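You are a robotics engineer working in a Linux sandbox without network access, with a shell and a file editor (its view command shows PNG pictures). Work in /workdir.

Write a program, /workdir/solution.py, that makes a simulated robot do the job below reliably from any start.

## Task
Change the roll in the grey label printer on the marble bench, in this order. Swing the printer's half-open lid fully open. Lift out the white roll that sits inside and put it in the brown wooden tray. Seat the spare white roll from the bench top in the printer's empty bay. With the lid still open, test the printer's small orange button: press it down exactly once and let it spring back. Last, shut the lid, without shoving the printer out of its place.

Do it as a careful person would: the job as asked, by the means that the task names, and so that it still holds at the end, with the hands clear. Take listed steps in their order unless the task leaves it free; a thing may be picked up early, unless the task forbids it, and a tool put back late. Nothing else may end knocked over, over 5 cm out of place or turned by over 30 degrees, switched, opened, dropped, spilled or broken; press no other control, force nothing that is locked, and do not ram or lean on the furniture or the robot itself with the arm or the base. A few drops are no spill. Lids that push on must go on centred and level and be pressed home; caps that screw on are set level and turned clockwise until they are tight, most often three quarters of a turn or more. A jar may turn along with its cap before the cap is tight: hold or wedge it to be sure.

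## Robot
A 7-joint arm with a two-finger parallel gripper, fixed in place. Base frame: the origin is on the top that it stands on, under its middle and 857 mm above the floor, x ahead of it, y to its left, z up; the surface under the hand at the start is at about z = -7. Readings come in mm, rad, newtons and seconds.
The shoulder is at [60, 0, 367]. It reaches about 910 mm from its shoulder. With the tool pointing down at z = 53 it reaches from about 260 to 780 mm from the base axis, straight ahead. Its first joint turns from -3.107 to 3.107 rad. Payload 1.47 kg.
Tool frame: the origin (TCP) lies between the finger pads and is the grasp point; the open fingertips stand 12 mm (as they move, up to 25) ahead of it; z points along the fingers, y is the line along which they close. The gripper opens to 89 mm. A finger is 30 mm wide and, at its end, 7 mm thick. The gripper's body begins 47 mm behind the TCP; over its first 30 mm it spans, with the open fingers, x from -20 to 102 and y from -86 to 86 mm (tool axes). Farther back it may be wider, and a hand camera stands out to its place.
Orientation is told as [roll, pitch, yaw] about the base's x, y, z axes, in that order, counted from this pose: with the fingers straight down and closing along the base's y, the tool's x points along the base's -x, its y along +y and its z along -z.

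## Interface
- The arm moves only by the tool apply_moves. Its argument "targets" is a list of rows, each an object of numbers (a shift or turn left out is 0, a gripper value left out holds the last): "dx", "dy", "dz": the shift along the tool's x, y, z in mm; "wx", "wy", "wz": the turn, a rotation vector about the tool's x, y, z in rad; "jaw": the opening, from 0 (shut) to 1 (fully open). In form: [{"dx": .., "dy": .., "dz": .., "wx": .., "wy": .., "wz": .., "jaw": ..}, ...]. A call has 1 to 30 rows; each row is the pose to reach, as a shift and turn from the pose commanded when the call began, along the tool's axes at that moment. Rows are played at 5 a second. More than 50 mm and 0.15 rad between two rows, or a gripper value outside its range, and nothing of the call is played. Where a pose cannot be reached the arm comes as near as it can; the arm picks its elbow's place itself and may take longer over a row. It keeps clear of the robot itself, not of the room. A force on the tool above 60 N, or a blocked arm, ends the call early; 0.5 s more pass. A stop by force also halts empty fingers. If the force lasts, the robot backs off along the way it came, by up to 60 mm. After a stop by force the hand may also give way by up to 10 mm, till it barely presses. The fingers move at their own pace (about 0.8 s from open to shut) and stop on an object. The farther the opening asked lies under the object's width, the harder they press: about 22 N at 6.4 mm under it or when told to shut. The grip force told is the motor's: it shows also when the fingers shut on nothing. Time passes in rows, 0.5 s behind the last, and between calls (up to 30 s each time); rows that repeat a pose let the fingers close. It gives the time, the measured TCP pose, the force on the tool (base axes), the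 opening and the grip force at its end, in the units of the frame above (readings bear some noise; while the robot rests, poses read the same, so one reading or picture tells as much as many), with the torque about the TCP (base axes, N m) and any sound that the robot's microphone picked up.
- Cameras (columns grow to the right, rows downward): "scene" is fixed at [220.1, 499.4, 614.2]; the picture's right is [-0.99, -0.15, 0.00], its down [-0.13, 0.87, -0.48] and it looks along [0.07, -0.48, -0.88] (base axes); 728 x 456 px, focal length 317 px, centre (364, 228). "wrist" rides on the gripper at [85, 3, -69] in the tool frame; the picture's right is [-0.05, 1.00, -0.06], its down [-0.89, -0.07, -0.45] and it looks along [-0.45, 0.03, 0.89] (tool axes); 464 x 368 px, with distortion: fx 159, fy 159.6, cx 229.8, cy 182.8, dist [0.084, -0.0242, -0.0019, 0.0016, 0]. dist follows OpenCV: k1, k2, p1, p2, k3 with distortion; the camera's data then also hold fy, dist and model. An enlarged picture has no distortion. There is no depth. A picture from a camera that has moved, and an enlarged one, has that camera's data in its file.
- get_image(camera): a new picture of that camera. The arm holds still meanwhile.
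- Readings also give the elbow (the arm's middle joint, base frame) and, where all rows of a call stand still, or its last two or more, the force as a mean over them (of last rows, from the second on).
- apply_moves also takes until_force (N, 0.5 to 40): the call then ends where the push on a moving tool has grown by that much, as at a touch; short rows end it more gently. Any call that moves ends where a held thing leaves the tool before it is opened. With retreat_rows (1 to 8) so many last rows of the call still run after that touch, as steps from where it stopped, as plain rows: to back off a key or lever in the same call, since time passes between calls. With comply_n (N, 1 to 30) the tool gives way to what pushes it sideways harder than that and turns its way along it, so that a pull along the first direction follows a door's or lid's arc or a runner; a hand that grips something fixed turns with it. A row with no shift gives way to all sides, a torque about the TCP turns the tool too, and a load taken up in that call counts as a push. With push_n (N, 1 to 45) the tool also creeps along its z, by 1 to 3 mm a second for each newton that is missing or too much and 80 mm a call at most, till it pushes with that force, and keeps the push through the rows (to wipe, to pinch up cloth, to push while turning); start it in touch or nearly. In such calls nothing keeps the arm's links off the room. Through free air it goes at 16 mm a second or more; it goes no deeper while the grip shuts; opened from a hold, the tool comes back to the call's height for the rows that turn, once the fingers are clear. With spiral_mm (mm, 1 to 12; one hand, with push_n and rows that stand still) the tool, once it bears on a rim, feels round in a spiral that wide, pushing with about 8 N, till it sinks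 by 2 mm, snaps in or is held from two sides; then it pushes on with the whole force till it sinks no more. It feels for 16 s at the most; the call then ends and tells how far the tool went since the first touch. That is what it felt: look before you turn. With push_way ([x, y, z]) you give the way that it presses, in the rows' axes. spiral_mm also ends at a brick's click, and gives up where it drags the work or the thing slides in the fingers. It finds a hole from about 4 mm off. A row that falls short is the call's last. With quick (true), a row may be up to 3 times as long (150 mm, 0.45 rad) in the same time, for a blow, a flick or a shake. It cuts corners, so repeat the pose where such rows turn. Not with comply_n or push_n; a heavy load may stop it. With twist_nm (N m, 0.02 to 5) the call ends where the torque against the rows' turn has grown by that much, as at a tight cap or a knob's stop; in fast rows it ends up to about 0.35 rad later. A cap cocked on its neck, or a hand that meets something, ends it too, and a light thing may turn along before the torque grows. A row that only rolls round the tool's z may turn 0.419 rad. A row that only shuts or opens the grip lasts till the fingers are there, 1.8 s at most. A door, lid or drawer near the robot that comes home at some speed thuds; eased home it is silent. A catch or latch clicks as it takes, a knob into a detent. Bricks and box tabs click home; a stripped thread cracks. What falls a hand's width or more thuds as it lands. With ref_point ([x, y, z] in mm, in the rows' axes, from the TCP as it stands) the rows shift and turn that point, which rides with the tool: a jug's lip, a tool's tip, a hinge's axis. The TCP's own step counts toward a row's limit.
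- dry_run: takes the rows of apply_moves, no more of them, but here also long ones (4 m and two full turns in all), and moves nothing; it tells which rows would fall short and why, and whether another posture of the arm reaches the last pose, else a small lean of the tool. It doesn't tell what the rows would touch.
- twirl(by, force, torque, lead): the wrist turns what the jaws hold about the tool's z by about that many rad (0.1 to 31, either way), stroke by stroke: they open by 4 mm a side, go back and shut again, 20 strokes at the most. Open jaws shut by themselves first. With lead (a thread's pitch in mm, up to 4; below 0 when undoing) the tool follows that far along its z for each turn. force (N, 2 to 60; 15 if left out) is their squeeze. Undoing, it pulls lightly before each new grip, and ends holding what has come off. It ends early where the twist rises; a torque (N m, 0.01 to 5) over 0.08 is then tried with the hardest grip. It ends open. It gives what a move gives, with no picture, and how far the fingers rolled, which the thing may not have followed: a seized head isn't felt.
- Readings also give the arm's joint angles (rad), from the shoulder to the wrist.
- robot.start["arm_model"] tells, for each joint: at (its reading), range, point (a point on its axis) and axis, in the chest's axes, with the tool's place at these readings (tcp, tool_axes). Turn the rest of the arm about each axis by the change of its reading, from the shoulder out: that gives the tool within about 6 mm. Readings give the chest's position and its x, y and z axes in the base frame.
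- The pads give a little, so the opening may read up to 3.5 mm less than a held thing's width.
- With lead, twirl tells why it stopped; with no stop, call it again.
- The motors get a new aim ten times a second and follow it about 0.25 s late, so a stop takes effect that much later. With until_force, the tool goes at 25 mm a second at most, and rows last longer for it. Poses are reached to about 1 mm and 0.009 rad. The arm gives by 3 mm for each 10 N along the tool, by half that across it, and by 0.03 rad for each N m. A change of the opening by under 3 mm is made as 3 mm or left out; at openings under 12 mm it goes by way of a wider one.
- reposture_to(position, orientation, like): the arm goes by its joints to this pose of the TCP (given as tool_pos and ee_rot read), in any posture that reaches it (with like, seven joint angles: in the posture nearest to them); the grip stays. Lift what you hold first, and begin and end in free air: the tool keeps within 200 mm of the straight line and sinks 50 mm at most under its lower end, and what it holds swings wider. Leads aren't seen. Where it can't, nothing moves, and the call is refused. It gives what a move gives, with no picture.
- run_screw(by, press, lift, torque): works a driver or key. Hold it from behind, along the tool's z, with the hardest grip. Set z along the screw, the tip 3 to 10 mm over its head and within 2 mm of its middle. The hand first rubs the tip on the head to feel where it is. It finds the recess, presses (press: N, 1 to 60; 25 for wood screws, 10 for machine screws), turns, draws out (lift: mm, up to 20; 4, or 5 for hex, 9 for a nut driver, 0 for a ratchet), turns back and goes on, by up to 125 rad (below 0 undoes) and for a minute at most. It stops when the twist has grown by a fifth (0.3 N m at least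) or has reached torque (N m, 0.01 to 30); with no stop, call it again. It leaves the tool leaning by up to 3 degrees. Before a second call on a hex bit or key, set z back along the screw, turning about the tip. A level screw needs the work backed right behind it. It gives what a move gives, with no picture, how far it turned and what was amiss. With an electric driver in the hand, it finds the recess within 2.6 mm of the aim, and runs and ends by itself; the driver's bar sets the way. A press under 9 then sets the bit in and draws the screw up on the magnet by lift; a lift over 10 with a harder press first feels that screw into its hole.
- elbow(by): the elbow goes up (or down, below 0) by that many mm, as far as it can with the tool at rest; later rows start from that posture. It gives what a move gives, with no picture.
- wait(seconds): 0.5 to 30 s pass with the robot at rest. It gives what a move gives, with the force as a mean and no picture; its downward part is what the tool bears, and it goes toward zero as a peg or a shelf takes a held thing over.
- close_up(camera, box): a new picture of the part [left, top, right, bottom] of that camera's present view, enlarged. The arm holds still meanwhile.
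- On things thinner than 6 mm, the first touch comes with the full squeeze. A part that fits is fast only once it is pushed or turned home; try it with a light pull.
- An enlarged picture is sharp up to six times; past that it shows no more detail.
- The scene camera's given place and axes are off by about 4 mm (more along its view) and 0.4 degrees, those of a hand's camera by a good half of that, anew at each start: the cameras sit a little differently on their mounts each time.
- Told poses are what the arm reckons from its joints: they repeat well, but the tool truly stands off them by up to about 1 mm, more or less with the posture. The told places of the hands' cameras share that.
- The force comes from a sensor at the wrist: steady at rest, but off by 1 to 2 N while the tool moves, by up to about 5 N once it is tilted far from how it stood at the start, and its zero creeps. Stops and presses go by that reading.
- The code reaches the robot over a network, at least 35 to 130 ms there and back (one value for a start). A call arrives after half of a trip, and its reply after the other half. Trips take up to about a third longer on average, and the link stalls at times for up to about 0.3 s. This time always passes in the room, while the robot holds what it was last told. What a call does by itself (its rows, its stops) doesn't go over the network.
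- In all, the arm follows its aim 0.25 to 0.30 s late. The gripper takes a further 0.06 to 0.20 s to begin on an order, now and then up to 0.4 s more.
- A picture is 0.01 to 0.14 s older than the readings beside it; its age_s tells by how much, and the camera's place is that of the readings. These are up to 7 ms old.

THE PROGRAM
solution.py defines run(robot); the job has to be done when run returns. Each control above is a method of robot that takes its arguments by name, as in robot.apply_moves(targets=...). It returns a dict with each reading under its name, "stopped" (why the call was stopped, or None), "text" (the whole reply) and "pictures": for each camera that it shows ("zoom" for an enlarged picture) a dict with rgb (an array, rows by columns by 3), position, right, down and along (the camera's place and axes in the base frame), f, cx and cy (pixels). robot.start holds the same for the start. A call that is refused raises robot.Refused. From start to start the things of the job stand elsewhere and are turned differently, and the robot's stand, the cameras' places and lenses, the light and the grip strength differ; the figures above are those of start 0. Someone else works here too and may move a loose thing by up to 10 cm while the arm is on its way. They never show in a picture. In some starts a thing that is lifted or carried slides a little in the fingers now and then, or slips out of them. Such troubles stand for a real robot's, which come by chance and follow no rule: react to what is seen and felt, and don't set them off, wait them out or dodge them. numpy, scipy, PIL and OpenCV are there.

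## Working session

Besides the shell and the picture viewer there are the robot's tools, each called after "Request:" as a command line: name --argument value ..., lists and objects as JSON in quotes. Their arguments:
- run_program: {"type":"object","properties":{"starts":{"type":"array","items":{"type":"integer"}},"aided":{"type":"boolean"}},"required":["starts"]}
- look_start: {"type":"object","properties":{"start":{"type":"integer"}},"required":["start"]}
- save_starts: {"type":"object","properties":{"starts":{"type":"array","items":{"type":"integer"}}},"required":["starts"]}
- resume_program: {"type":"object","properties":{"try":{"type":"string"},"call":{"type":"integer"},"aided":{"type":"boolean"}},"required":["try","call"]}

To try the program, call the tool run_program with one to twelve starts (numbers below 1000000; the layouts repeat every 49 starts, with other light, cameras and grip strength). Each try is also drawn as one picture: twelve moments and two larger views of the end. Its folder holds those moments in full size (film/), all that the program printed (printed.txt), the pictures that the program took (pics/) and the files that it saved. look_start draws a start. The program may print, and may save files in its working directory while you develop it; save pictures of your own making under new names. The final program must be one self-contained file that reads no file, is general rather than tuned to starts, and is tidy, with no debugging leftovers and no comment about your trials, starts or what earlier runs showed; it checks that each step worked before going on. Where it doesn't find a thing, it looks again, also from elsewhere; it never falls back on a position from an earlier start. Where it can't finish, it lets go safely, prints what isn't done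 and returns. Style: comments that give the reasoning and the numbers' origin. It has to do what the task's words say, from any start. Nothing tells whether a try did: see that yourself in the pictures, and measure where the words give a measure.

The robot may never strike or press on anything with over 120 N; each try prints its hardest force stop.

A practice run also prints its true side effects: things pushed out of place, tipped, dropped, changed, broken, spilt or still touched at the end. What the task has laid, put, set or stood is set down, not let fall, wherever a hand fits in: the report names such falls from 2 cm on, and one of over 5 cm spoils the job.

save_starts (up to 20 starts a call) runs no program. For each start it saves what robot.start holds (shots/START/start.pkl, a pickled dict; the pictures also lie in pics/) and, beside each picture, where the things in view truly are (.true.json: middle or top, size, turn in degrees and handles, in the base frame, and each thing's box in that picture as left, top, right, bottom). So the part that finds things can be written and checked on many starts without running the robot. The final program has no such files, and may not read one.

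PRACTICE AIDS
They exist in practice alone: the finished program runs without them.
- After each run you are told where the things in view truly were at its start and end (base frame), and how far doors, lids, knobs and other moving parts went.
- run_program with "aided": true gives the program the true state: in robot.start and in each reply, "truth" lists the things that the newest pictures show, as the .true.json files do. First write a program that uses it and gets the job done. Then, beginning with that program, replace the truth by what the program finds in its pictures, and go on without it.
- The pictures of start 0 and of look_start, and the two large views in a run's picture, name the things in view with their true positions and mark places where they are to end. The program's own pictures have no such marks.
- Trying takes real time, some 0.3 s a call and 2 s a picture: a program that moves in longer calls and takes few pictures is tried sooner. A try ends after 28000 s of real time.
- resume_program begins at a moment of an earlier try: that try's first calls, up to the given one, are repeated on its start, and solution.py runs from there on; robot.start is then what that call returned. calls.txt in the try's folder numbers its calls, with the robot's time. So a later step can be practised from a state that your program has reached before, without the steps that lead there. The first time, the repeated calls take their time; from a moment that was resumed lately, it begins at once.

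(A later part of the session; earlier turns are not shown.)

```bash
cd /workdir && cat src/e_look.py && sed -n 1,300p src/f_job.py
```

```text
# ---------------------------------------------------------------- finding things

def choose_lid_angle(values, picture):
    """Set the lid where the printer covers most grey and least of anything else.

    The lid is smoky, so its edges alone are too faint to tell far-apart angles.
    """
    light, *hue = np.moveaxis(picture.tint - tint(GREY), 2, 0)
    grey = np.clip(np.minimum(0.45 - light, 0.7 - np.hypot(*hue)) / 0.2, -1, 1) * picture.clear
    tries = [np.r_[values[:4], angle] for angle in np.linspace(0, LID_STOP, 36)]
    masks = (picture.silhouette(part.points for part in printer_shape(tried)) for tried in tries)
    return tries[np.argmax([grey[mask].sum() for mask in masks])]


# How a thing is looked for: its shape, the step of the search (about its edges' depth),
# how far a fit may move each value, the least match that counts (a thing in plain view
# gives about 0.9), and a last correction before the close-up.
Kind = collections.namedtuple('Kind', 'shape step spread least correct', defaults=[None])
PRINTER = Kind(printer_shape, 12, (20, 20, 3, 0.2, 0.2), 0.45, choose_lid_angle)
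BUTTON_CAP = Kind(button_shape, 3, (2, 2, 2, 0, 3), 0.25)
TRAY = Kind(tray_shape, 15, (20, 20, 0, 0.2, 8, 6), 0.5)
KNOWN_TRAY = Kind(tray_shape, 10, (20, 20, 0, 0.1, 1, 1), 0.3)  # the hand hides half of it
ROLL = Kind(roll_shape, 6, (8, 8, 2), 0.55)
KNOWN_ROLL = ROLL._replace(least=0.42)  # on bright marble only the core stands out
LYING_ROLL = Kind(functools.partial(toppled_roll_shape, np.pi / 2), 6, (8, 8, 2, 0.3), 0.7)
KNOWN_LYING_ROLL = LYING_ROLL._replace(least=0.5)  # the hand shades it
UPTURNED_ROLL = Kind(functools.partial(toppled_roll_shape, np.pi), 6, (8, 8, 2, 0), 0.7)


class Eyes:
    """Takes pictures and finds things in them."""

    def __init__(self, robot, arm):
        self.robot, self.arm = robot, arm
        self.mount_error = np.zeros(3)
        self.viewpoint = None  # where the latest search was made from

    def _picture(self, camera, shot, wide=None):
        arm = self.arm
        offset = arm.tool.axes @ self.mount_error if camera == 'wrist' else 0.0
        return Picture(shot, offset, hand_covers(arm.tool, arm.gap, arm.holding), wide)

    def wide(self, camera):
        self.arm.rest()
        return self._picture(camera, self.robot.get_image(camera=camera)['pictures'][camera])

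    def close_up(self, camera, wide, parts):
        """An enlarged picture of where the wide one shows these parts."""
        points = np.vstack([part.points for part in parts])
        pixels = wide.pick(wide.raw_pixels, wide.project(points))
        margin = max(25 * wide.scale(points.mean(0)), 25)
        box = np.r_[np.maximum(pixels.min(0) - margin, 0), np.minimum(pixels.max(0) + margin, wide.size)]
        reply = self.robot.close_up(camera=camera, box=box.astype(int).tolist())
        return self._picture(camera, reply['pictures']['zoom'], wide)

    def calibrate(self):
        """The wrist camera sits some mm off its told place; the fingertips show how."""
        wide = self.wide('wrist')
        wide.covers = []
        shift, match = fit(fingers_shape(self.arm.tool, self.arm.gap), (0, 0, 0), (4, 4, 4), [wide], 7)
        if match > 0.4:
            self.mount_error -= shift

    def find(self, kind, camera, guesses, radius, plausible=lambda values: True):
        """Look for a thing within radius of the guesses; gives its values or None."""
        wide = self.wide(camera)
        self.viewpoint = wide.camera.origin
        likely = list(filter(plausible, sweep(kind.shape, guesses, radius, kind.step, wide)))[:16]
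        fits = [fit(kind.shape, values, kind.spread, [wide], 1.6 * kind.step) for values in likely]
        checked = []
        for values, match in sorted(fits, key=lambda pair: -pair[1]):
            if match < kind.least - 0.12 or len(checked) == 3:
                break
            if all(np.linalg.norm(values[:2] - other[:2]) > 40 for other in checked):
                checked.append(values)
                if kind.correct:
                    values = kind.correct(values, wide)
                close = self.close_up(camera, wide, kind.shape(values))
                values, match = fit(kind.shape, values, kind.spread, [close], kind.step)
                if match >= kind.least and plausible(values):
                    return values
        return None

# ---------------------------------------------------------------- the job

# A way to hold a roll: the hand's tilt, and the roll's middle in the tool's frame.
Grip = collections.namedtuple('Grip', 'tilt middle')
# For the bay. With less tilt the camera meets the open lid, with much more the
# gripper's body meets the front wall; the knuckles allow no deeper hold.
LEANING = Grip(33 * DEG, (-14, 0, 30))
# For a roll close to the printer or the robot's stand, where that grip has no room.
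BACKWARD = Grip(-20 * DEG, (8, 0, 26))
FAR_BACKWARD = Grip(-35 * DEG, (10, 0, 28))
# For a roll that has fallen on its side. A quarter turn from the first stands it
# up; the second only brings it to where there is room for that.
RIGHTING = Grip(FAR_BACKWARD.tilt + 90 * DEG, FAR_BACKWARD.middle)
FROM_ABOVE = Grip(0, (0, 0, 12))

# One way to get at a place: how unwelcome it is (1 is as bad as a tight passage),
# the poses that lead there, and the grip.
Choice = collections.namedtuple('Choice', 'penalty poses grip')

# Openings that leave 9 mm on each side of a thing, or 5 to 6 mm inside the bay.
BAY_GAP, BENCH_GAP, TAB_GAP, BUTTON_GAP = 70.0, 78.0, 48.0, 43.0
TRAVEL_HEIGHT = 190.0   # a carried roll then clears the printer by 3 cm
HOVER = 45.0            # the last look is taken this far over a grip
# Radii of a search: a camera's error, a move of 10 cm by someone else, a fall, the whole bench.
NEAR, DRIFT, ROLLED, FAR = 35.0, 130.0, 220.0, 700.0
REACH = 1000.0          # the arm gets no farther from its base
# From these places (printer's frame) the wrist camera overlooks the bench.
LOOKOUTS = ((-60, 240, 320), (130, 340, 300))
STAND = [(Frame(), box) for box in (PLATE, POLE, COLUMN)]
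ATTEMPTS = 10           # each slip or moved thing uses one up


def toppled(roll):
    """A roll that is not upright has a fourth value: the heading to grip it with."""
    return len(roll) > 3


class Job:
    """The steps. Each starts by looking how things stand, so it can be tried again."""

    def __init__(self, robot):
        self.arm = Arm(robot)
        self.eyes = Eyes(robot, self.arm)
        self.room = self.printer = self.lid = self.tray = None
        self.rolls = {}                 # 'old' and 'spare': where each was last known to be
        self.held = self.grip = None    # which of them was picked up, and how
        self.fallen = set()             # those that have slipped out of the fingers
        self.found = self.pressed = self.latched = False

    # ---- places

    def facing(self):
        """The heading of a hand that faces the printer."""
        return self.printer.yaw - np.pi / 2

    def at(self, place, tilt, tool_point=(0, 0, 0)):
        """The pose that faces the printer with a point of the tool at a place in its frame."""
        return hand_pose(self.printer.to_base(place), self.facing(), tilt, tool_point)

    def on_lid(self, angle, place, tilt, tool_point):
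        """The same for a place on the lid, with the lid at this angle."""
        return self.at(HINGE + turn('x', angle) @ place, tilt, tool_point)

    def front(self):
        """All ways start here, where the wrist camera sees the printer's top and front."""
        return self.at((-10, 225, TRAVEL_HEIGHT), 48 * DEG)

    def seat_pose(self):
        return self.at(SEAT + UP * ROLL_HEIGHT / 2, LEANING.tilt, LEANING.middle)

    def over(self, pose):
        return np.r_[pose[:2], max(pose[2], self.printer.origin[2] + TRAVEL_HEIGHT), pose[3:]]

    def solids(self):
        """What the arm has to keep clear of, besides its own stand."""
        return ([(self.room, box) for box in (WALL, SHELF, GOODS, BENCH)]
                + [(self.printer, box) for box in (BODY, FOOT)]
                + [(lid_frame(self.printer, self.lid), box) for box in (LID, TAB)])

    def on_bench(self, thing):
        return WALL[1][1] < self.room.to_local(thing[:3])[1] < BENCH_FRONT

    def in_bay(self, roll):
        return box_distance(roll[:3], self.printer, BAY) == 0

    def in_tray(self, roll):
        if self.tray is None:
            return False
        off = Frame(self.tray[:3], self.tray[3]).to_local(roll[:3])[:2]
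        return bool((np.abs(off) < self.tray[4:] - TRAY_WALL).all())

    def resting(self, roll):
        """Where a roll's middle is if it rests on what is under it."""
        x, y, _ = self.printer.to_local(roll[:3])
        floors = [top for box, top in ((BAY, SEAT[2]), (BODY, BODY[1][2]), (FOOT, FOOT[1][2]))
                  if box_distance((x, y, box[0][2]), Frame(), box) == 0] or [TRAY_FLOOR * self.in_tray(roll)]
        return self.printer.to_base((x, y, floors[0] + (ROLL_RADIUS if toppled(roll) else ROLL_HEIGHT / 2)))

    # ---- ways

    def leave_shelf(self):
        """Come out far enough from the shelf for the hand to spin round, by the easiest way."""
        def cost(way):  # the stand counts less, as the robot itself keeps clear of it
            track = list(chain.track(arm.joints, [arm.pose, *way], last))
            return chain.strain(track, self.solids(), FULL_GAP) + 0.03 * chain.strain(track, STAND, FULL_GAP)

        arm, chain = self.arm, self.arm.chain
        last = chain.posture(self.front(), ELBOW_UP)
        ways = []
        for x, y, spin, lead in itertools.product((-70, 60, 160), (190, 260), (0, -0.4, 0.4), (0, 0.5, 1)):
            gate = self.room.to_base((x, y, 350))
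            heading = arm.pose[3] + chain.azimuth(gate) - chain.azimuth(arm.pose) + spin
            # A first stretch nearly along the shelf draws the elbow away from the robot's pole.
            bend = arm.pose + lead * np.r_[self.room.axes @ (140, 25, 0), spin, 0]
            ways.append([bend, np.r_[gate, heading, 0]])
        way = next(filter(arm.reaches, sorted(ways, key=cost)), None)
        if way is None:
            raise Trouble('the arm has no way past its own stand')
        arm.move(*way)

    def go_front(self):
        """Draw back from wherever the hand is, and go to the front pose."""
        arm = self.arm
        if np.linalg.norm((arm.pose - self.front())[:3]) > 25:
            # A leaning hand may be under the lid; a steep one may be in the bay.
            back = drawn_back(arm.pose, 40 if arm.pose[4] > 40 * DEG else 0)
            arm.move(back, self.over(back), step=20)
        arm.move(self.front(), gap=None if arm.holding else FULL_GAP)
        arm.take_posture(self.front())

    def go_over(self, choices, gap=None):
        """Go over the first pose of the easiest of the choices, and give that choice."""
        arm, solids, least, best = self.arm, STAND + self.solids(), np.inf, None
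        for elbow, detour in ((ELBOW_UP, 0), (ELBOW_OUT, 0.3)):
            joints = arm.chain.posture(self.front(), elbow)
            for choice in sorted(choices, key=lambda choice: choice.penalty):
                bound = min(least - choice.penalty - detour, 1)
                track = arm.chain.track(joints, [self.front(), self.over(choice.poses[0]), *choice.poses])
                strain = arm.chain.strain(track, solids, BENCH_GAP, bound)
                if strain < bound:
                    least, best = strain + choice.penalty + detour, (elbow, choice)
        if best is None:
            raise Trouble('the hand cannot get there')
        elbow, choice = best
        arm.take_posture(self.front(), elbow)
        self.hover(choice.poses[0], gap)
        return choice

    def headings(self, place):
        """(penalty, heading) all round; the wrist is most at ease 60 degrees right of the arm."""
        easiest = self.arm.chain.azimuth(place) - 60 * DEG
        return [(abs(off) / 600, easiest - off * DEG) for off in range(-160, 161, 20)]

    def hover(self, pose, gap=None):
        """Go to just over a pose, by way of the travel height unless the hand is there already."""
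        if np.linalg.norm((self.arm.pose - pose)[:2]) > 5:
            self.arm.move(self.over(pose), gap=gap)
        self.arm.move(shifted(pose, UP * HOVER), step=20)

    # ---- looking

    def search(self, name, look, radii):
        """Call look(camera, radius) at the front, then at the lookouts, until it finds the thing."""
        for lookout in (None, *LOOKOUTS):
            self.go_front()
            if lookout:
                self.arm.move(self.at(lookout, 0))
            for radius, camera in itertools.product(radii, ('scene', 'wrist')):
                values = look(camera, radius)
                if values is not None:
                    if lookout:
                        self.go_front()
                    return values
        raise Trouble(f'the {name} is not in sight')

    def keep_printer(self, values):
        self.printer, self.lid = Frame(values[:3], values[3]), values[4]

    def check_printer(self):
        """Measure the printer's place and its lid's angle from the front."""
        self.go_front()
        guesses = [(*self.printer.origin, self.printer.yaw + off, angle)
                   for off in (0, -0.3, 0.3) for angle in np.linspace(0, LID_STOP, 5)]
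        for camera in ('wrist', 'scene'):
            values = self.eyes.find(PRINTER, camera, guesses, DRIFT)
            if values is not None:
                self.keep_printer(values)
                if camera == 'wrist':
                    return
        raise Trouble('the printer is not where it was')

    def see_tray(self, camera, radius):
        guesses = [(0, 0, self.printer.origin[2], yaw, *TRAY_HALF) for yaw in np.arange(0, 180, 15) * DEG]
        return self.eyes.find(TRAY, camera, guesses, radius, self.on_bench)

    def check_tray(self):
        """Measure the tray's place again with the hand over it."""
        for camera in ('wrist', 'scene'):
            seen = self.eyes.find(KNOWN_TRAY, camera, [self.tray], DRIFT)
            if seen is not None:
                break
        if seen is None or np.linalg.norm((seen - self.tray)[:2]) > NEAR:
            raise Trouble('the tray is not where it was')
        self.tray = seen

    def see_roll(self, name, camera, radius):
        """Look for a roll round its last place, on the bench and on the printer."""
        def plausible(roll):  # it rests on something, and is not the other roll taken for nearer or farther
            sight = unit(roll[:3] - self.eyes.viewpoint)
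            return (self.on_bench(roll) and abs(roll[2] - self.resting(roll)[2]) < SEAT[2] / 2
                    and all(np.linalg.norm(np.cross(other - roll[:3], sight)) > NEAR for other in others))

        def in_the_open(roll):  # with no core to go by, the white things beside the printer look like it
            return plausible(roll) and self.room.to_local(roll[:3])[1] > BODY[1][1]

        others = [roll[:3] for key, roll in self.rolls.items() if key != name]
        last, bench = self.rolls.get(name, self.front()[:3]), self.printer.origin[2]
        if toppled(last) and camera == 'scene':  # from afar, its end could pass for a top
            return None
        # Only from close by does its size tell a roll on the printer's top from one in the bay.
        floors = (0, SEAT[2], BODY[1][2]) if camera == 'wrist' else (0, SEAT[2])
        guesses = [(*last[:2], bench + floor + ROLL_HEIGHT / 2) for floor in floors]
        roll = self.eyes.find(KNOWN_ROLL if radius == NEAR else ROLL, camera, guesses, radius, plausible)
        if name in self.fallen and camera == 'wrist':
            for kind, turns in ((KNOWN_LYING_ROLL if radius == NEAR else LYING_ROLL, range(0, 180, 20)),
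                                (UPTURNED_ROLL, [0])):
                if roll is None:
                    guesses = [(*last[:2], bench + floor + ROLL_RADIUS - 2, self.facing() + angle * DEG)
                               for floor in (0, FOOT[1][2]) for angle in turns]
                    roll = self.eyes.find(kind, camera, guesses, min(2 * radius, ROLLED), in_the_open)
        return roll

    def look_down_at(self, name):
        """Measure the place of a roll that is right under the hand."""
        last, roll = self.rolls[name], self.see_roll(name, 'wrist', NEAR)
        if roll is None:
            raise Trouble(f'the {name} roll is not where it was')
        self.rolls[name] = roll
        if toppled(roll) != toppled(last):
            raise Trouble(f'the {name} roll is not the way up that it seemed')
        return roll

    def find_roll(self, name):
        radii = (NEAR, DRIFT, FAR) if name in self.rolls else (FAR,)
        self.rolls[name] = self.search(f'{name} roll', functools.partial(self.see_roll, name), radii)

    # ---- handling rolls

    def centre_in_bay(self, name):
        """Look into the bay and, if need be, slide the roll to the middle, where the fingers fit."""
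        arm = self.arm
        for _ in range(4):
            self.hover(self.seat_pose(), BAY_GAP)
            off = (self.printer.to_local(self.look_down_at(name)) - SEAT) * (1, 1, 0)
            if abs(off[0]) < 4.5 and abs(off[1]) < 9:
                return
            # Pressed on its trailing half, the roll doesn't tip.
            pose = self.at(SEAT + off + 12 * unit(off) + UP * ROLL_HEIGHT, LEANING.tilt, LOWER_TIP)
            arm.set_gap(0)
            arm.move(shifted(pose, UP * HOVER), shifted(pose, UP * 8), step=12)
            if arm.feel(shifted(pose, -UP * 6), force=2, step=2):
                arm.drag(-self.printer.axes @ (off + 3 * unit(off)), 2.5)  # 3 mm go into the arm's give
            self.check_printer()
        raise Trouble(f'the {name} roll sits off the middle of the bay')

    def ways_to_take(self, roll):
        """Choices for a roll on the bench. One under the robot's plate is drawn out before it is lifted."""
        picture, balls = self.eyes.wide('scene'), hand_balls(BENCH_GAP)
        if toppled(roll):
            askew = wrap(2 * (roll[3] - self.facing())) / 2
            headings = [(0, self.facing() + askew), (0.3, self.facing() + askew + np.pi)]
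            grips = [(RIGHTING, 2 * abs(askew), headings[:1]), (FROM_ABOVE, 0.7, headings)]
        else:
            headings = self.headings(roll)
            grips = [(LEANING, 0, headings), (BACKWARD, 0.6, headings), (FAR_BACKWARD, 1.0, headings)]
        for grip, detour, headings in grips:
            for penalty, heading in headings:
                pose = hand_pose(roll[:3], heading, grip.tilt, grip.middle)
                # What hangs lower than the small things round it should have bare marble under it.
                for ball, radius in zip(hand_frame(pose).to_base(balls[:, :3]), balls[:, 3]):
                    spot = np.r_[ball[:2], self.printer.origin[2]]
                    if ball[2] - radius < spot[2] + CLUTTER_HEIGHT and not picture.bare(spot, radius + 5):
                        penalty += 0.08
                for length in (0, 30, 60):
                    out = -np.sign(grip.tilt) * level(heading) * length
                    if box_distance((*(roll[:2] + out[:2]), PLATE[0][2]), Frame(), PLATE) > ROLL_RADIUS + 15:
                        yield Choice(penalty + detour + length / 400, [shifted(pose, out), pose], grip)
                        break

    def pick_up(self, name):
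        arm = self.arm
        if self.in_bay(self.rolls[name]):
            grip, gap, out, heading = LEANING, BAY_GAP, np.zeros(3), self.seat_pose()[3]
            self.centre_in_bay(name)
            # The fingers have 5 mm to the roll and as much to the walls: share what it is off.
            roll = self.printer.to_base(self.printer.to_local(self.rolls[name]) * (0.5, 1, 1))
        else:
            _, (entry, pose), grip = self.go_over(list(self.ways_to_take(self.rolls[name])), BENCH_GAP)
            gap, out, heading = BENCH_GAP, (entry - pose)[:3], pose[3]
            roll = self.look_down_at(name)
```

```bash
cd /workdir && sed -n 300,580p src/f_job.py; cat dev/rep.sh; cat build.sh
```

```text
            roll = self.look_down_at(name)
        pose = hand_pose(self.resting(roll), heading, grip.tilt, grip.middle)
        balls = hand_balls(gap)
        if (box_distance(hand_frame(pose).to_base(balls[:, :3]), Frame(), PLATE) < balls[:, 3] + 2).any():
            raise Trouble(f"the {name} roll is too far under the robot's plate")
        arm.move(shifted(pose, out + UP * 28), step=15)
        try:
            if arm.feel(shifted(pose, out), pose, force=4) and np.linalg.norm((arm.pose - pose)[:3]) > 5:
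                raise Trouble('the fingers met something on their way to the roll')
            arm.set_gap(0)
            if not arm.holding:
                arm.set_gap(gap)
                raise Trouble('the fingers missed the roll')
            self.held, self.grip = name, FAR_BACKWARD if grip is RIGHTING else grip
        finally:
            if out.any():
                raised = shifted(arm.pose, UP * 4)
                arm.move(raised, np.r_[shifted(pose, out)[:2], raised[2] + 4, pose[3:]], step=12)

    def note_loss(self):
        """If the roll has slipped out, it is to be looked for under the hand."""
        if self.held and not self.arm.holding:
            self.rolls[self.held] = self.resting(self.arm.tool.origin)
            self.fallen.add(self.held)
            self.held = None

    def fetch(self, name, is_home):
        """Bring a roll to the front in the grip that fits the bay; gives False if it is home already."""
        for _ in range(5):
            if not self.arm.holding:
                self.find_roll(name)
                if is_home(self.rolls[name]) and name not in self.fallen:  # else it is set down anew
                    return False
                self.pick_up(name)
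            self.go_front()
            if self.grip is LEANING:
                return True
            self.put_aside()
        raise Trouble(f'there is no room for a good grip on the {name} roll')

    def ways_to_stand(self, floor, extra):
        """Choices for standing the held roll on a place."""
        middle, grip = floor + UP * ROLL_HEIGHT / 2, self.grip
        headings = [(0, self.facing())] if grip is FROM_ABOVE else self.headings(floor)
        return [Choice(extra + penalty, [hand_pose(middle, heading, grip.tilt, grip.middle)], grip)
                for penalty, heading in headings]

    def set_down(self, pose, gap):
        """Lower the roll until it stands, let go and draw the fingers off it."""
        arm = self.arm
        arm.move(shifted(pose, UP * 25), step=12)
        # A roll that slid by over 14 mm would have left the pads: that is no floor.
        if not arm.feel(shifted(pose, -UP * 10), force=3) or arm.pose[2] > pose[2] + 14:
            raise Trouble('the roll met no floor where one should be')
        arm.set_gap(gap)
        name, self.held = self.held, None
        self.rolls[name] = hand_frame(pose).to_base(self.grip.middle)
        arm.move(shifted(pose, UP * HOVER), step=12)

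    def put_aside(self):
        """Stand the held roll on a bare patch of the bench in front of the printer."""
        self.go_front()
        pictures = [self.eyes.wide(camera) for camera in ('scene', 'wrist')]
        choices = []
        for x, y in itertools.product(range(-160, 121, 40), range(270, 391, 40)):
            spot = self.printer.to_base((x, y, 0))
            if any(picture.bare(spot, 60) for picture in pictures):
                choices += self.ways_to_stand(spot, np.hypot(x + 40, y - 290) / 500)
        self.set_down(self.go_over(choices).poses[0], BENCH_GAP)

    # ---- handling the lid

    def swing_lid(self, goal):
        """Pinch the lid's tab by its sides and turn the hand about the hinge.

        The printer slides at 1 to 3 N, hardly more than the lid takes, so a mere
        push could shove it; held like this, the lid keeps the hinge in its place.
        """
        arm = self.arm
        self.go_front()
        # The tilt stays between 50 and 90 degrees, to keep the wrist off the shelf and the bench.
        angles = np.linspace(self.lid, goal, int(abs(goal - self.lid) / (40 * DEG)) + 2)
        for first, last in zip(angles, angles[1:]):
            lean = max(first, last) + 50 * DEG
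            # The fingers' lower corner stays 3 mm off the lid's edge, just behind the tab.
            arc, clear = ([self.on_lid(angle, (0, radius, 8), lean - angle, LOWER_TIP)
                           for angle in np.linspace(first, last, 10)] for radius in (114, 145))
            arm.move(drawn_back(clear[0], 40), clear[0], step=25, gap=TAB_GAP)
            if arm.feel(arc[0], force=3) and np.linalg.norm((arm.pose - arc[0])[:3]) > 4:
                raise Trouble("the fingers met something on their way to the lid's tab")
            try:
                arm.set_gap(0)
                if abs(arm.gap - 2 * TAB[1][0]) > 5:
                    raise Trouble("the fingers missed the lid's tab")
                # Leaning on the lid by 1.5 mm, about 5 N, adds to the printer's hold on the bench.
                arm.move(*(shifted(pose, -1.5 * UP) for pose in arc[1:]), step=10)
            finally:
                arm.set_gap(TAB_GAP)
            arm.move(clear[-1], step=15)
        self.check_printer()

    # ---- the steps

    def find_printer(self):
        """Find the printer, which tells where wall and shelf are, and bring the hand before it."""
        def faces_robot(values):  # as it must, with its back to the wall
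            return Frame(values[:3], values[3]).to_local((0, 0, 0))[1] > 150

        arm = self.arm
        guesses = [(0, 0, BENCH_HEIGHT, yaw, 45 * DEG) for yaw in np.arange(0, 360, 15) * DEG]
        for camera in ('scene', 'wrist'):
            values = self.eyes.find(PRINTER, camera, guesses, 850, faces_robot)
            if values is not None:
                break
        else:  # the arm may be hiding it, so it swings aside for the next look
            arm.move(np.r_[turn('z', 0.4) @ arm.pose[:3], arm.pose[3:] + (0.4, 0)])
            raise Trouble('the printer is not in sight')
        self.keep_printer(values)
        self.room = self.printer
        if self.room.to_local(arm.pose[:3])[1] < 150:  # the camera sweeps 120 mm round the fingers
            self.leave_shelf()
        arm.take_posture(self.front())
        self.eyes.calibrate()
        self.check_printer()
        self.room, self.found = self.printer, True

    def open_lid(self):
        """Swing the lid to its stop. The aim lies 3 mm past it, to make up for the arm's give."""
        self.swing_lid(LID_STOP + 1.5 * DEG)
        if self.lid < LID_STOP - 4 * DEG:  # from the front, an upright lid reads up to 2 degrees low
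            raise Trouble('the lid is not fully open')

    def remove_roll(self):
        """Stand the old roll in the tray, as near its middle as the arm easily reaches."""
        self.rolls.setdefault('old', self.printer.to_base(SEAT + UP * ROLL_HEIGHT / 2))
        if 'spare' not in self.rolls:  # the rolls look alike, so they are told apart by their places
            self.find_roll('spare')
        self.tray = self.search('tray', self.see_tray, [REACH])
        if not self.fetch('old', self.in_tray):
            return
        tray = Frame(self.tray[:3], self.tray[3])
        inward = -level(self.arm.chain.azimuth(self.tray) - tray.yaw)[:2]
        leeway = self.tray[4:] - TRAY_WALL - ROLL_RADIUS - 15  # 15 mm for the cameras' error
        choices = []
        for pull in (0, 35, 90):
            spot = tray.to_base((*np.clip(pull * inward, -leeway, leeway), TRAY_FLOOR))
            choices += self.ways_to_stand(spot, pull / 500)
        pose = self.go_over(choices).poses[0]
        self.check_tray()
        self.set_down(shifted(pose, self.tray[:3] - tray.origin), BENCH_GAP)
        if not self.in_tray(self.look_down_at('old')):
            raise Trouble('the old roll is not in the tray')

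    def seat_spare(self):
        """Stand the spare roll where the old one stood, and see that it is there."""
        if self.fetch('spare', self.in_bay):
            self.check_printer()
            self.hover(self.seat_pose())
            self.set_down(self.seat_pose(), BAY_GAP)
        self.centre_in_bay('spare')

    def press_button(self):
        """Press the button with one finger while the other backs the wall from inside the bay.

        A push from outside alone would slide the printer.
        """
        arm = self.arm
        if self.pressed:  # never twice, whatever went wrong after the press
            return
        self.check_printer()
        # The jaws meet midway between that wall and the button pushed home, 9 mm off the side wall.
        pinched = BUTTON[1] + BUTTON_HEIGHT - BUTTON_TRAVEL - BAY[1][1]
        place = self.printer.to_base((BUTTON[0] + 5, BAY[1][1] + pinched / 2, BUTTON[2] - 2))
        pose = hand_pose(place, self.printer.yaw, 0, (0, 0, LOWER_TIP[2]))
        # Spun while it leans, the wrist would pass a singularity.
        upright = self.at((-10, 200, TRAVEL_HEIGHT), 0)
        arm.move(upright)
        self.hover(pose, BUTTON_GAP)
        clicks = arm.clicks
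        try:
            if arm.feel(pose, force=3):
                raise Trouble('the fingers met something on their way to the button')
            arm.set_gap(pinched - 6)  # 6 mm under the width give the full squeeze
            self.pressed = abs(arm.gap - pinched) < BUTTON_TRAVEL / 2
        finally:
            arm.set_gap(BUTTON_GAP)
            self.pressed |= arm.clicks > clicks
            arm.move(shifted(pose, UP * HOVER), step=12)
            arm.move(self.over(pose), upright)
        if not self.pressed:
            raise Trouble('the button did not go down')

    def check_button(self):
        """See that the button has sprung back. Its shaded root makes it look 1 mm shorter."""
        self.check_printer()
        midway = BUTTON_HEIGHT - BUTTON_TRAVEL / 2 - 1
        values = self.eyes.find(BUTTON_CAP, 'wrist', [(*self.printer.origin, self.printer.yaw, midway)], 0)
        if values is None or values[4] < midway:
            raise Trouble('the button has not sprung back')

    def shut_lid(self):
        """Swing the lid most of the way, then push its tab down with shut fingers until it clicks."""
        arm, tilt = self.arm, 38 * DEG  # the fingers' ends then clear the lid's edge behind the tab
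        self.check_printer()
        if self.lid > 45 * DEG:
            self.swing_lid(35 * DEG)
            if self.lid > 45 * DEG:
                raise Trouble('the lid did not come forward')
        angles = np.linspace(self.lid + 8 * DEG, 4.5 * DEG, 10)  # it meets its latch at 2.6 degrees
        arc = [self.on_lid(angle, (0, 118, TAB[1][2]), tilt, LOWER_TIP) for angle in angles]
        arm.move(self.on_lid(angles[0], (0, 165, 20), tilt, LOWER_TIP), gap=0)
        arm.move(arc[0], step=15)
        if arm.feel(*arc, force=5, step=5) and arm.pose[2] > arc[-1][2] + 4:
            raise Trouble('something holds the lid up')
        # The latch takes up to 42 N. A step adds 5 N at most, and the robot stops at 60.
        clicks = arm.clicks
        for _ in range(26):
            latched = arm.clicks > clicks  # one step more then takes it home
            if np.linalg.norm(arm.nudge(-2 * UP)) > 53 or latched:
                break
        self.latched |= arm.clicks > clicks
        self.check_printer()
        self.latched &= self.lid < 4 * DEG
        if not self.latched:
            raise Trouble('the lid did not latch')

    # ---- trying and giving up

    def attempt(self, step, times=ATTEMPTS):
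        """Try a step, with a fresh look at the printer after each trouble; tells if it got done."""
        for number in range(times):
            if self.arm.blocked:  # more tries would only lean on the same thing again
                break
            try:
                if number and self.found:
                    self.check_printer()
                step()
                return True
            except (Trouble, self.arm.robot.Refused) as trouble:
                print(f'{step.__name__}: {trouble}')
                self.note_loss()
        return False

    def lower_and_open(self):
        if self.arm.feel(shifted(self.arm.pose, -UP * TRAVEL_HEIGHT), force=3):
            self.arm.set_gap(BAY_GAP)
            self.arm.move(drawn_back(self.arm.pose, HOVER), step=12)

    def let_go(self):
        """Stand a held roll down, right under the hand if nowhere else, and draw back."""
        if self.arm.holding:
            self.attempt(self.put_aside, 1)
        if self.arm.holding:
            self.arm.blocked = False
            self.attempt(self.lower_and_open, 1)
        elif self.found:
            self.attempt(self.go_front, 1)


def run(robot):
    job = Job(robot)
    steps = [(job.find_printer, 'finding the printer'),
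             (job.open_lid, 'opening the lid'),
             (job.remove_roll, 'putting the old roll in the tray'),
             (job.seat_spare, 'seating the spare roll'),
             (job.press_button, 'pressing the button'),
             (job.check_button, 'seeing the button spring back'),
             (job.shut_lid, 'shutting the lid')]
    while steps and job.attempt(steps[0][0]):
        steps.pop(0)
    if steps:
        job.let_go()
        print('Not done: ' + ', '.join(words for _, words in steps) + '.')
    else:
        print('The roll is changed, the button tested and the lid shut.')
#!/bin/bash
# compact report of a batch
for d in /workdir/runs/$1_*; do echo "== $(basename $d)"; grep -E "TROUBLE|DEVIATES|>>|wrist None" $d/log.txt | grep -v "heard: click'\]$" | grep -v "^.*feel\|nudge" | cut -c1-170; python3 - $d <<'P'
import sys,re
L=open(sys.argv[1]+'/log.txt').read().split('\n'); m={}
for l in L:
    x=re.search(r'find (\w+) (\w+) \[.*m (\S+)',l)
    if x: k=x[1][0]+x[2][0]; m[k]=min(m.get(k,1),float(x[3]))
pr=[[float(v) for v in re.search(r'\[(.*?)\]',l)[1].split()] for l in L if '   pr ' in l]
print('   ',m,'printer max',[max(abs(p[i]) for p in pr) for i in (0,1,3,4)] if pr else '','pinch',[l.split()[2] for l in L if 'pinch' in l],'nudges',sum('nudge' in l for l in L))
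P
done
#!/bin/bash
cd /workdir/src; python3 - "$@" <<'PY'
import sys
fs=['a_head','b_arm','c_eyes','d_shapes','e_look','f_job']+(['z_debug'] if len(sys.argv)>1 else [])
open('/workdir/solution.py','w').write('\n\n\n'.join(open(f+'.py').read().strip('\n') for f in fs)+'\n')
PY
python3 -c "exec(open('/workdir/solution.py').read())"
```

```bash
cd /workdir/dev && python3 - <<'E'
from ed import *
import inspect, ed
print(inspect.getsource(ed))
E
cd /workdir; sed -i 's/np.pi \/ 2), 6, (8, 8, 2, 0.3), 0.7)/np.pi \/ 2), 6, (8, 8, 2, 0.3), 0.62)/; s/KNOWN_LYING_ROLL = LYING_ROLL._replace(least=0.5)/KNOWN_LYING_ROLL = LYING_ROLL._replace(least=0.38)/' src/e_look.py; grep -n "LYING_ROLL =" src/e_look.py; bash build.sh debug; awk 'length>108 {print FILENAME": "FNR": "length}' src/[a-f]_*.py; cat src/z_debug.py
```

```text
def sub(f,a,b):
    f='/workdir/src/'+f; s=open(f).read(); assert s.count(a)==1,(f,a,s.count(a)); open(f,'w').write(s.replace(a,b))
def between(f,a,b,new):
    f='/workdir/src/'+f; s=open(f).read(); assert s.count(a)==1,(f,a,s.count(a)); i=s.index(a); k=s.index(b,i) if b else len(s); open(f,'w').write(s[:i]+new+s[k:])

25:LYING_ROLL = Kind(functools.partial(toppled_roll_shape, np.pi / 2), 6, (8, 8, 2, 0.3), 0.62)
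26:KNOWN_LYING_ROLL = LYING_ROLL._replace(least=0.38)  # the hand shades it
src/f_job.py: 96: 109
src/f_job.py: 105: 109
src/f_job.py: 286: 109


# ---- debug only
np.set_printoptions(precision=1, suppress=True, linewidth=200)
import json, time
KNOWN=('time_s','tool_pos','ee_rot','contact_force','wrist_torque','finger_gap','finger_force','joint angles','elbow','chest position','chest axes','mean force',"joints allow a turn about the tool's z of")
D={'truth':[],'t':0}
def LOG(*a): print('%5.1f'%D['t'],*a,file=open('log.txt','a'))
def _tp():
    l=[t for t in D['truth'] if t['name']=='label printer lid']
    return (Frame(np.array(l[0]['pivot'])-HINGE,np.arctan2(l[0]['axis'][1],l[0]['axis'][0])),l[0]['now']) if l else (None,None)
_read=Arm._read
def read(self,rep):
    _read(self,rep); D['t']=rep['time_s']
    extra=[l[:260] for l in rep['text'].split('\n') if l.split(':')[0] not in KNOWN and 'as much as was asked' not in l]
    if extra and rep['time_s']>0: LOG('   >>',extra)
    if 'truth' in rep:
        D['truth']=rep['truth']
        now=[(t['name'][-4:],np.array(t.get('centre',t.get('top'))),t.get('tilt') or 0) for t in rep['truth'] if t['name']=='label roll' or (t['name']=='amenity tray' and 'top' in t)]
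        now=[('held',self.tool.to_local(c).round(),0) if n=='roll' and self.holding and np.linalg.norm(self.tool.to_local(c))<70 else (n,c,t) for n,c,t in now]
        seen=D.setdefault('seen',[]); new=[x for x in now if not any(x[0]==y[0] and abs(x[1]-y[1]).max()<3 and abs(x[2]-y[2])<5 for y in seen)]
        if new: LOG('   tr',' '.join('%s %s %s;'%x for x in new),'gap',self.gap)
        seen+=new
        P,l=_tp()
        if P:
            P0=D.setdefault('P0',P); now=np.r_[P0.to_local(P.origin),wrap(P.yaw-P0.yaw)/DEG,l]
            if abs(now-D.get('pl',0)).max()>1.3: LOG('   pr',now,'gap',self.gap,P0.axes.T@self.force); D['pl']=now
        if not self.holding: D['seen']=[x for x in seen if x[0]!='held']
Arm._read=read
_nudge=Arm.nudge
def nudge(self,shift):
    f=_nudge(self,shift); P,l=_tp(); LOG('   nudge',P.axes.T@f if P else f,P.to_local(self.tool.origin) if P else '',l,[t['now'] for t in D['truth'] if t['name']=='print button']); return f
Arm.nudge=nudge
_feel=Arm.feel
def feel(self,*p,**k):
    r=_feel(self,*p,**k); LOG('   feel',r,self.tool.origin-p[-1][:3],self.force,_tp()[1]); return r
Arm.feel=feel
_tpo=Arm.take_posture
def tpo(self,pose,*a):
    q=self.joints; _tpo(self,pose,*a)
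    if abs(q-self.joints).max()>.2: LOG('   posture',q,self.joints)
Arm.take_posture=tpo
_pic=Eyes._picture
def pic(self,camera,shot,marble=None):
    a=self.arm; print(json.dumps(dict(cam=camera,tool=a.tool.origin.tolist(),axes=a.tool.axes.tolist(),gap=a.gap,holding=bool(a.holding),off=self.mount_error.tolist(),truth=D['truth'],tag=D.get('tag'))),file=open('meta.jsonl','a'))
    return _pic(self,camera,shot,marble)
Eyes._picture=pic
_fit=fit
def fit(*a):
    r=_fit(*a); D['m']=r[1]; return r
_find=Eyes.find
def find(self,kind,camera,*a,**k):
    D['tag']=getattr(kind.shape,'__name__',None) or ('upturned_shape' if kind is UPTURNED_ROLL else 'lyingroll_shape'); t=time.time(); v=_find(self,kind,camera,*a,**k); t=time.time()-t; err=''
    if D['truth']: self.arm.rest()
    if v is not None and D['truth']:
        if kind is PRINTER:
            P,l=_tp(); err=np.r_[P.to_local(v[:3]),wrap(v[3]-P.yaw)/DEG,v[4]/DEG-l,l] if P else ''
        elif kind is BUTTON_CAP: pass
        elif kind.shape is tray_shape: err=[(v[:3]-x['top'])[:2] for x in D['truth'] if x['name']=='amenity tray' and 'top' in x]
        else: err=min([v[:3]-x['centre'] for x in D['truth'] if x['name']=='label roll'] or [np.ones(3)*999],key=np.linalg.norm)
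    LOG('find',D['tag'][:-6].replace('_',''),camera,v,'m %.2f'%D.get('m',0),'err',err,'%.0fs'%t); return v
Eyes.find=find
for _n in ('open_lid','remove_roll','seat_spare','press_button','shut_lid'):
    def _w(f=getattr(Job,_n),n=_n):
        def g(self): LOG('STEP',n,self.eyes.mount_error if n=='open_lid' else ''); return f(self)
        g.__name__=n; return g
    setattr(Job,_n,_w())
_nl=Job.note_loss
def nl(self):
    import sys; LOG('TROUBLE',sys.exc_info()[1],self.printer and self.printer.to_local(self.arm.tool.origin),self.arm.joints); _nl(self)
Job.note_loss=nl
_sg=Arm.set_gap
def sg(self,gap):
    _sg(self,gap)
    if gap==22: LOG('   pinch',self.gap,self.force,[t['now'] for t in D['truth'] if t['name']=='print button'])
Arm.set_gap=sg
_go=Job.go_over
def go(self,*a):
    r=_go(self,*a); LOG('   over',[np.r_[p[:3],p[3:]/DEG] for p in r.poses],self.arm.joints); return r
Job.go_over=go
_pl=Arm.play
def pl(self,poses,*a,**k):
    q,p=self.joints,self.pose; r=_pl(self,poses,*a,**k)
    if not r and 'push_n' not in k:
        q=list(self.chain.track(q,[p,*poses]))[-1][0]
        if abs(q-self.joints).max()>.2: LOG('   DEVIATES',q,self.joints,self.pose)
    return r
Arm.play=pl
```

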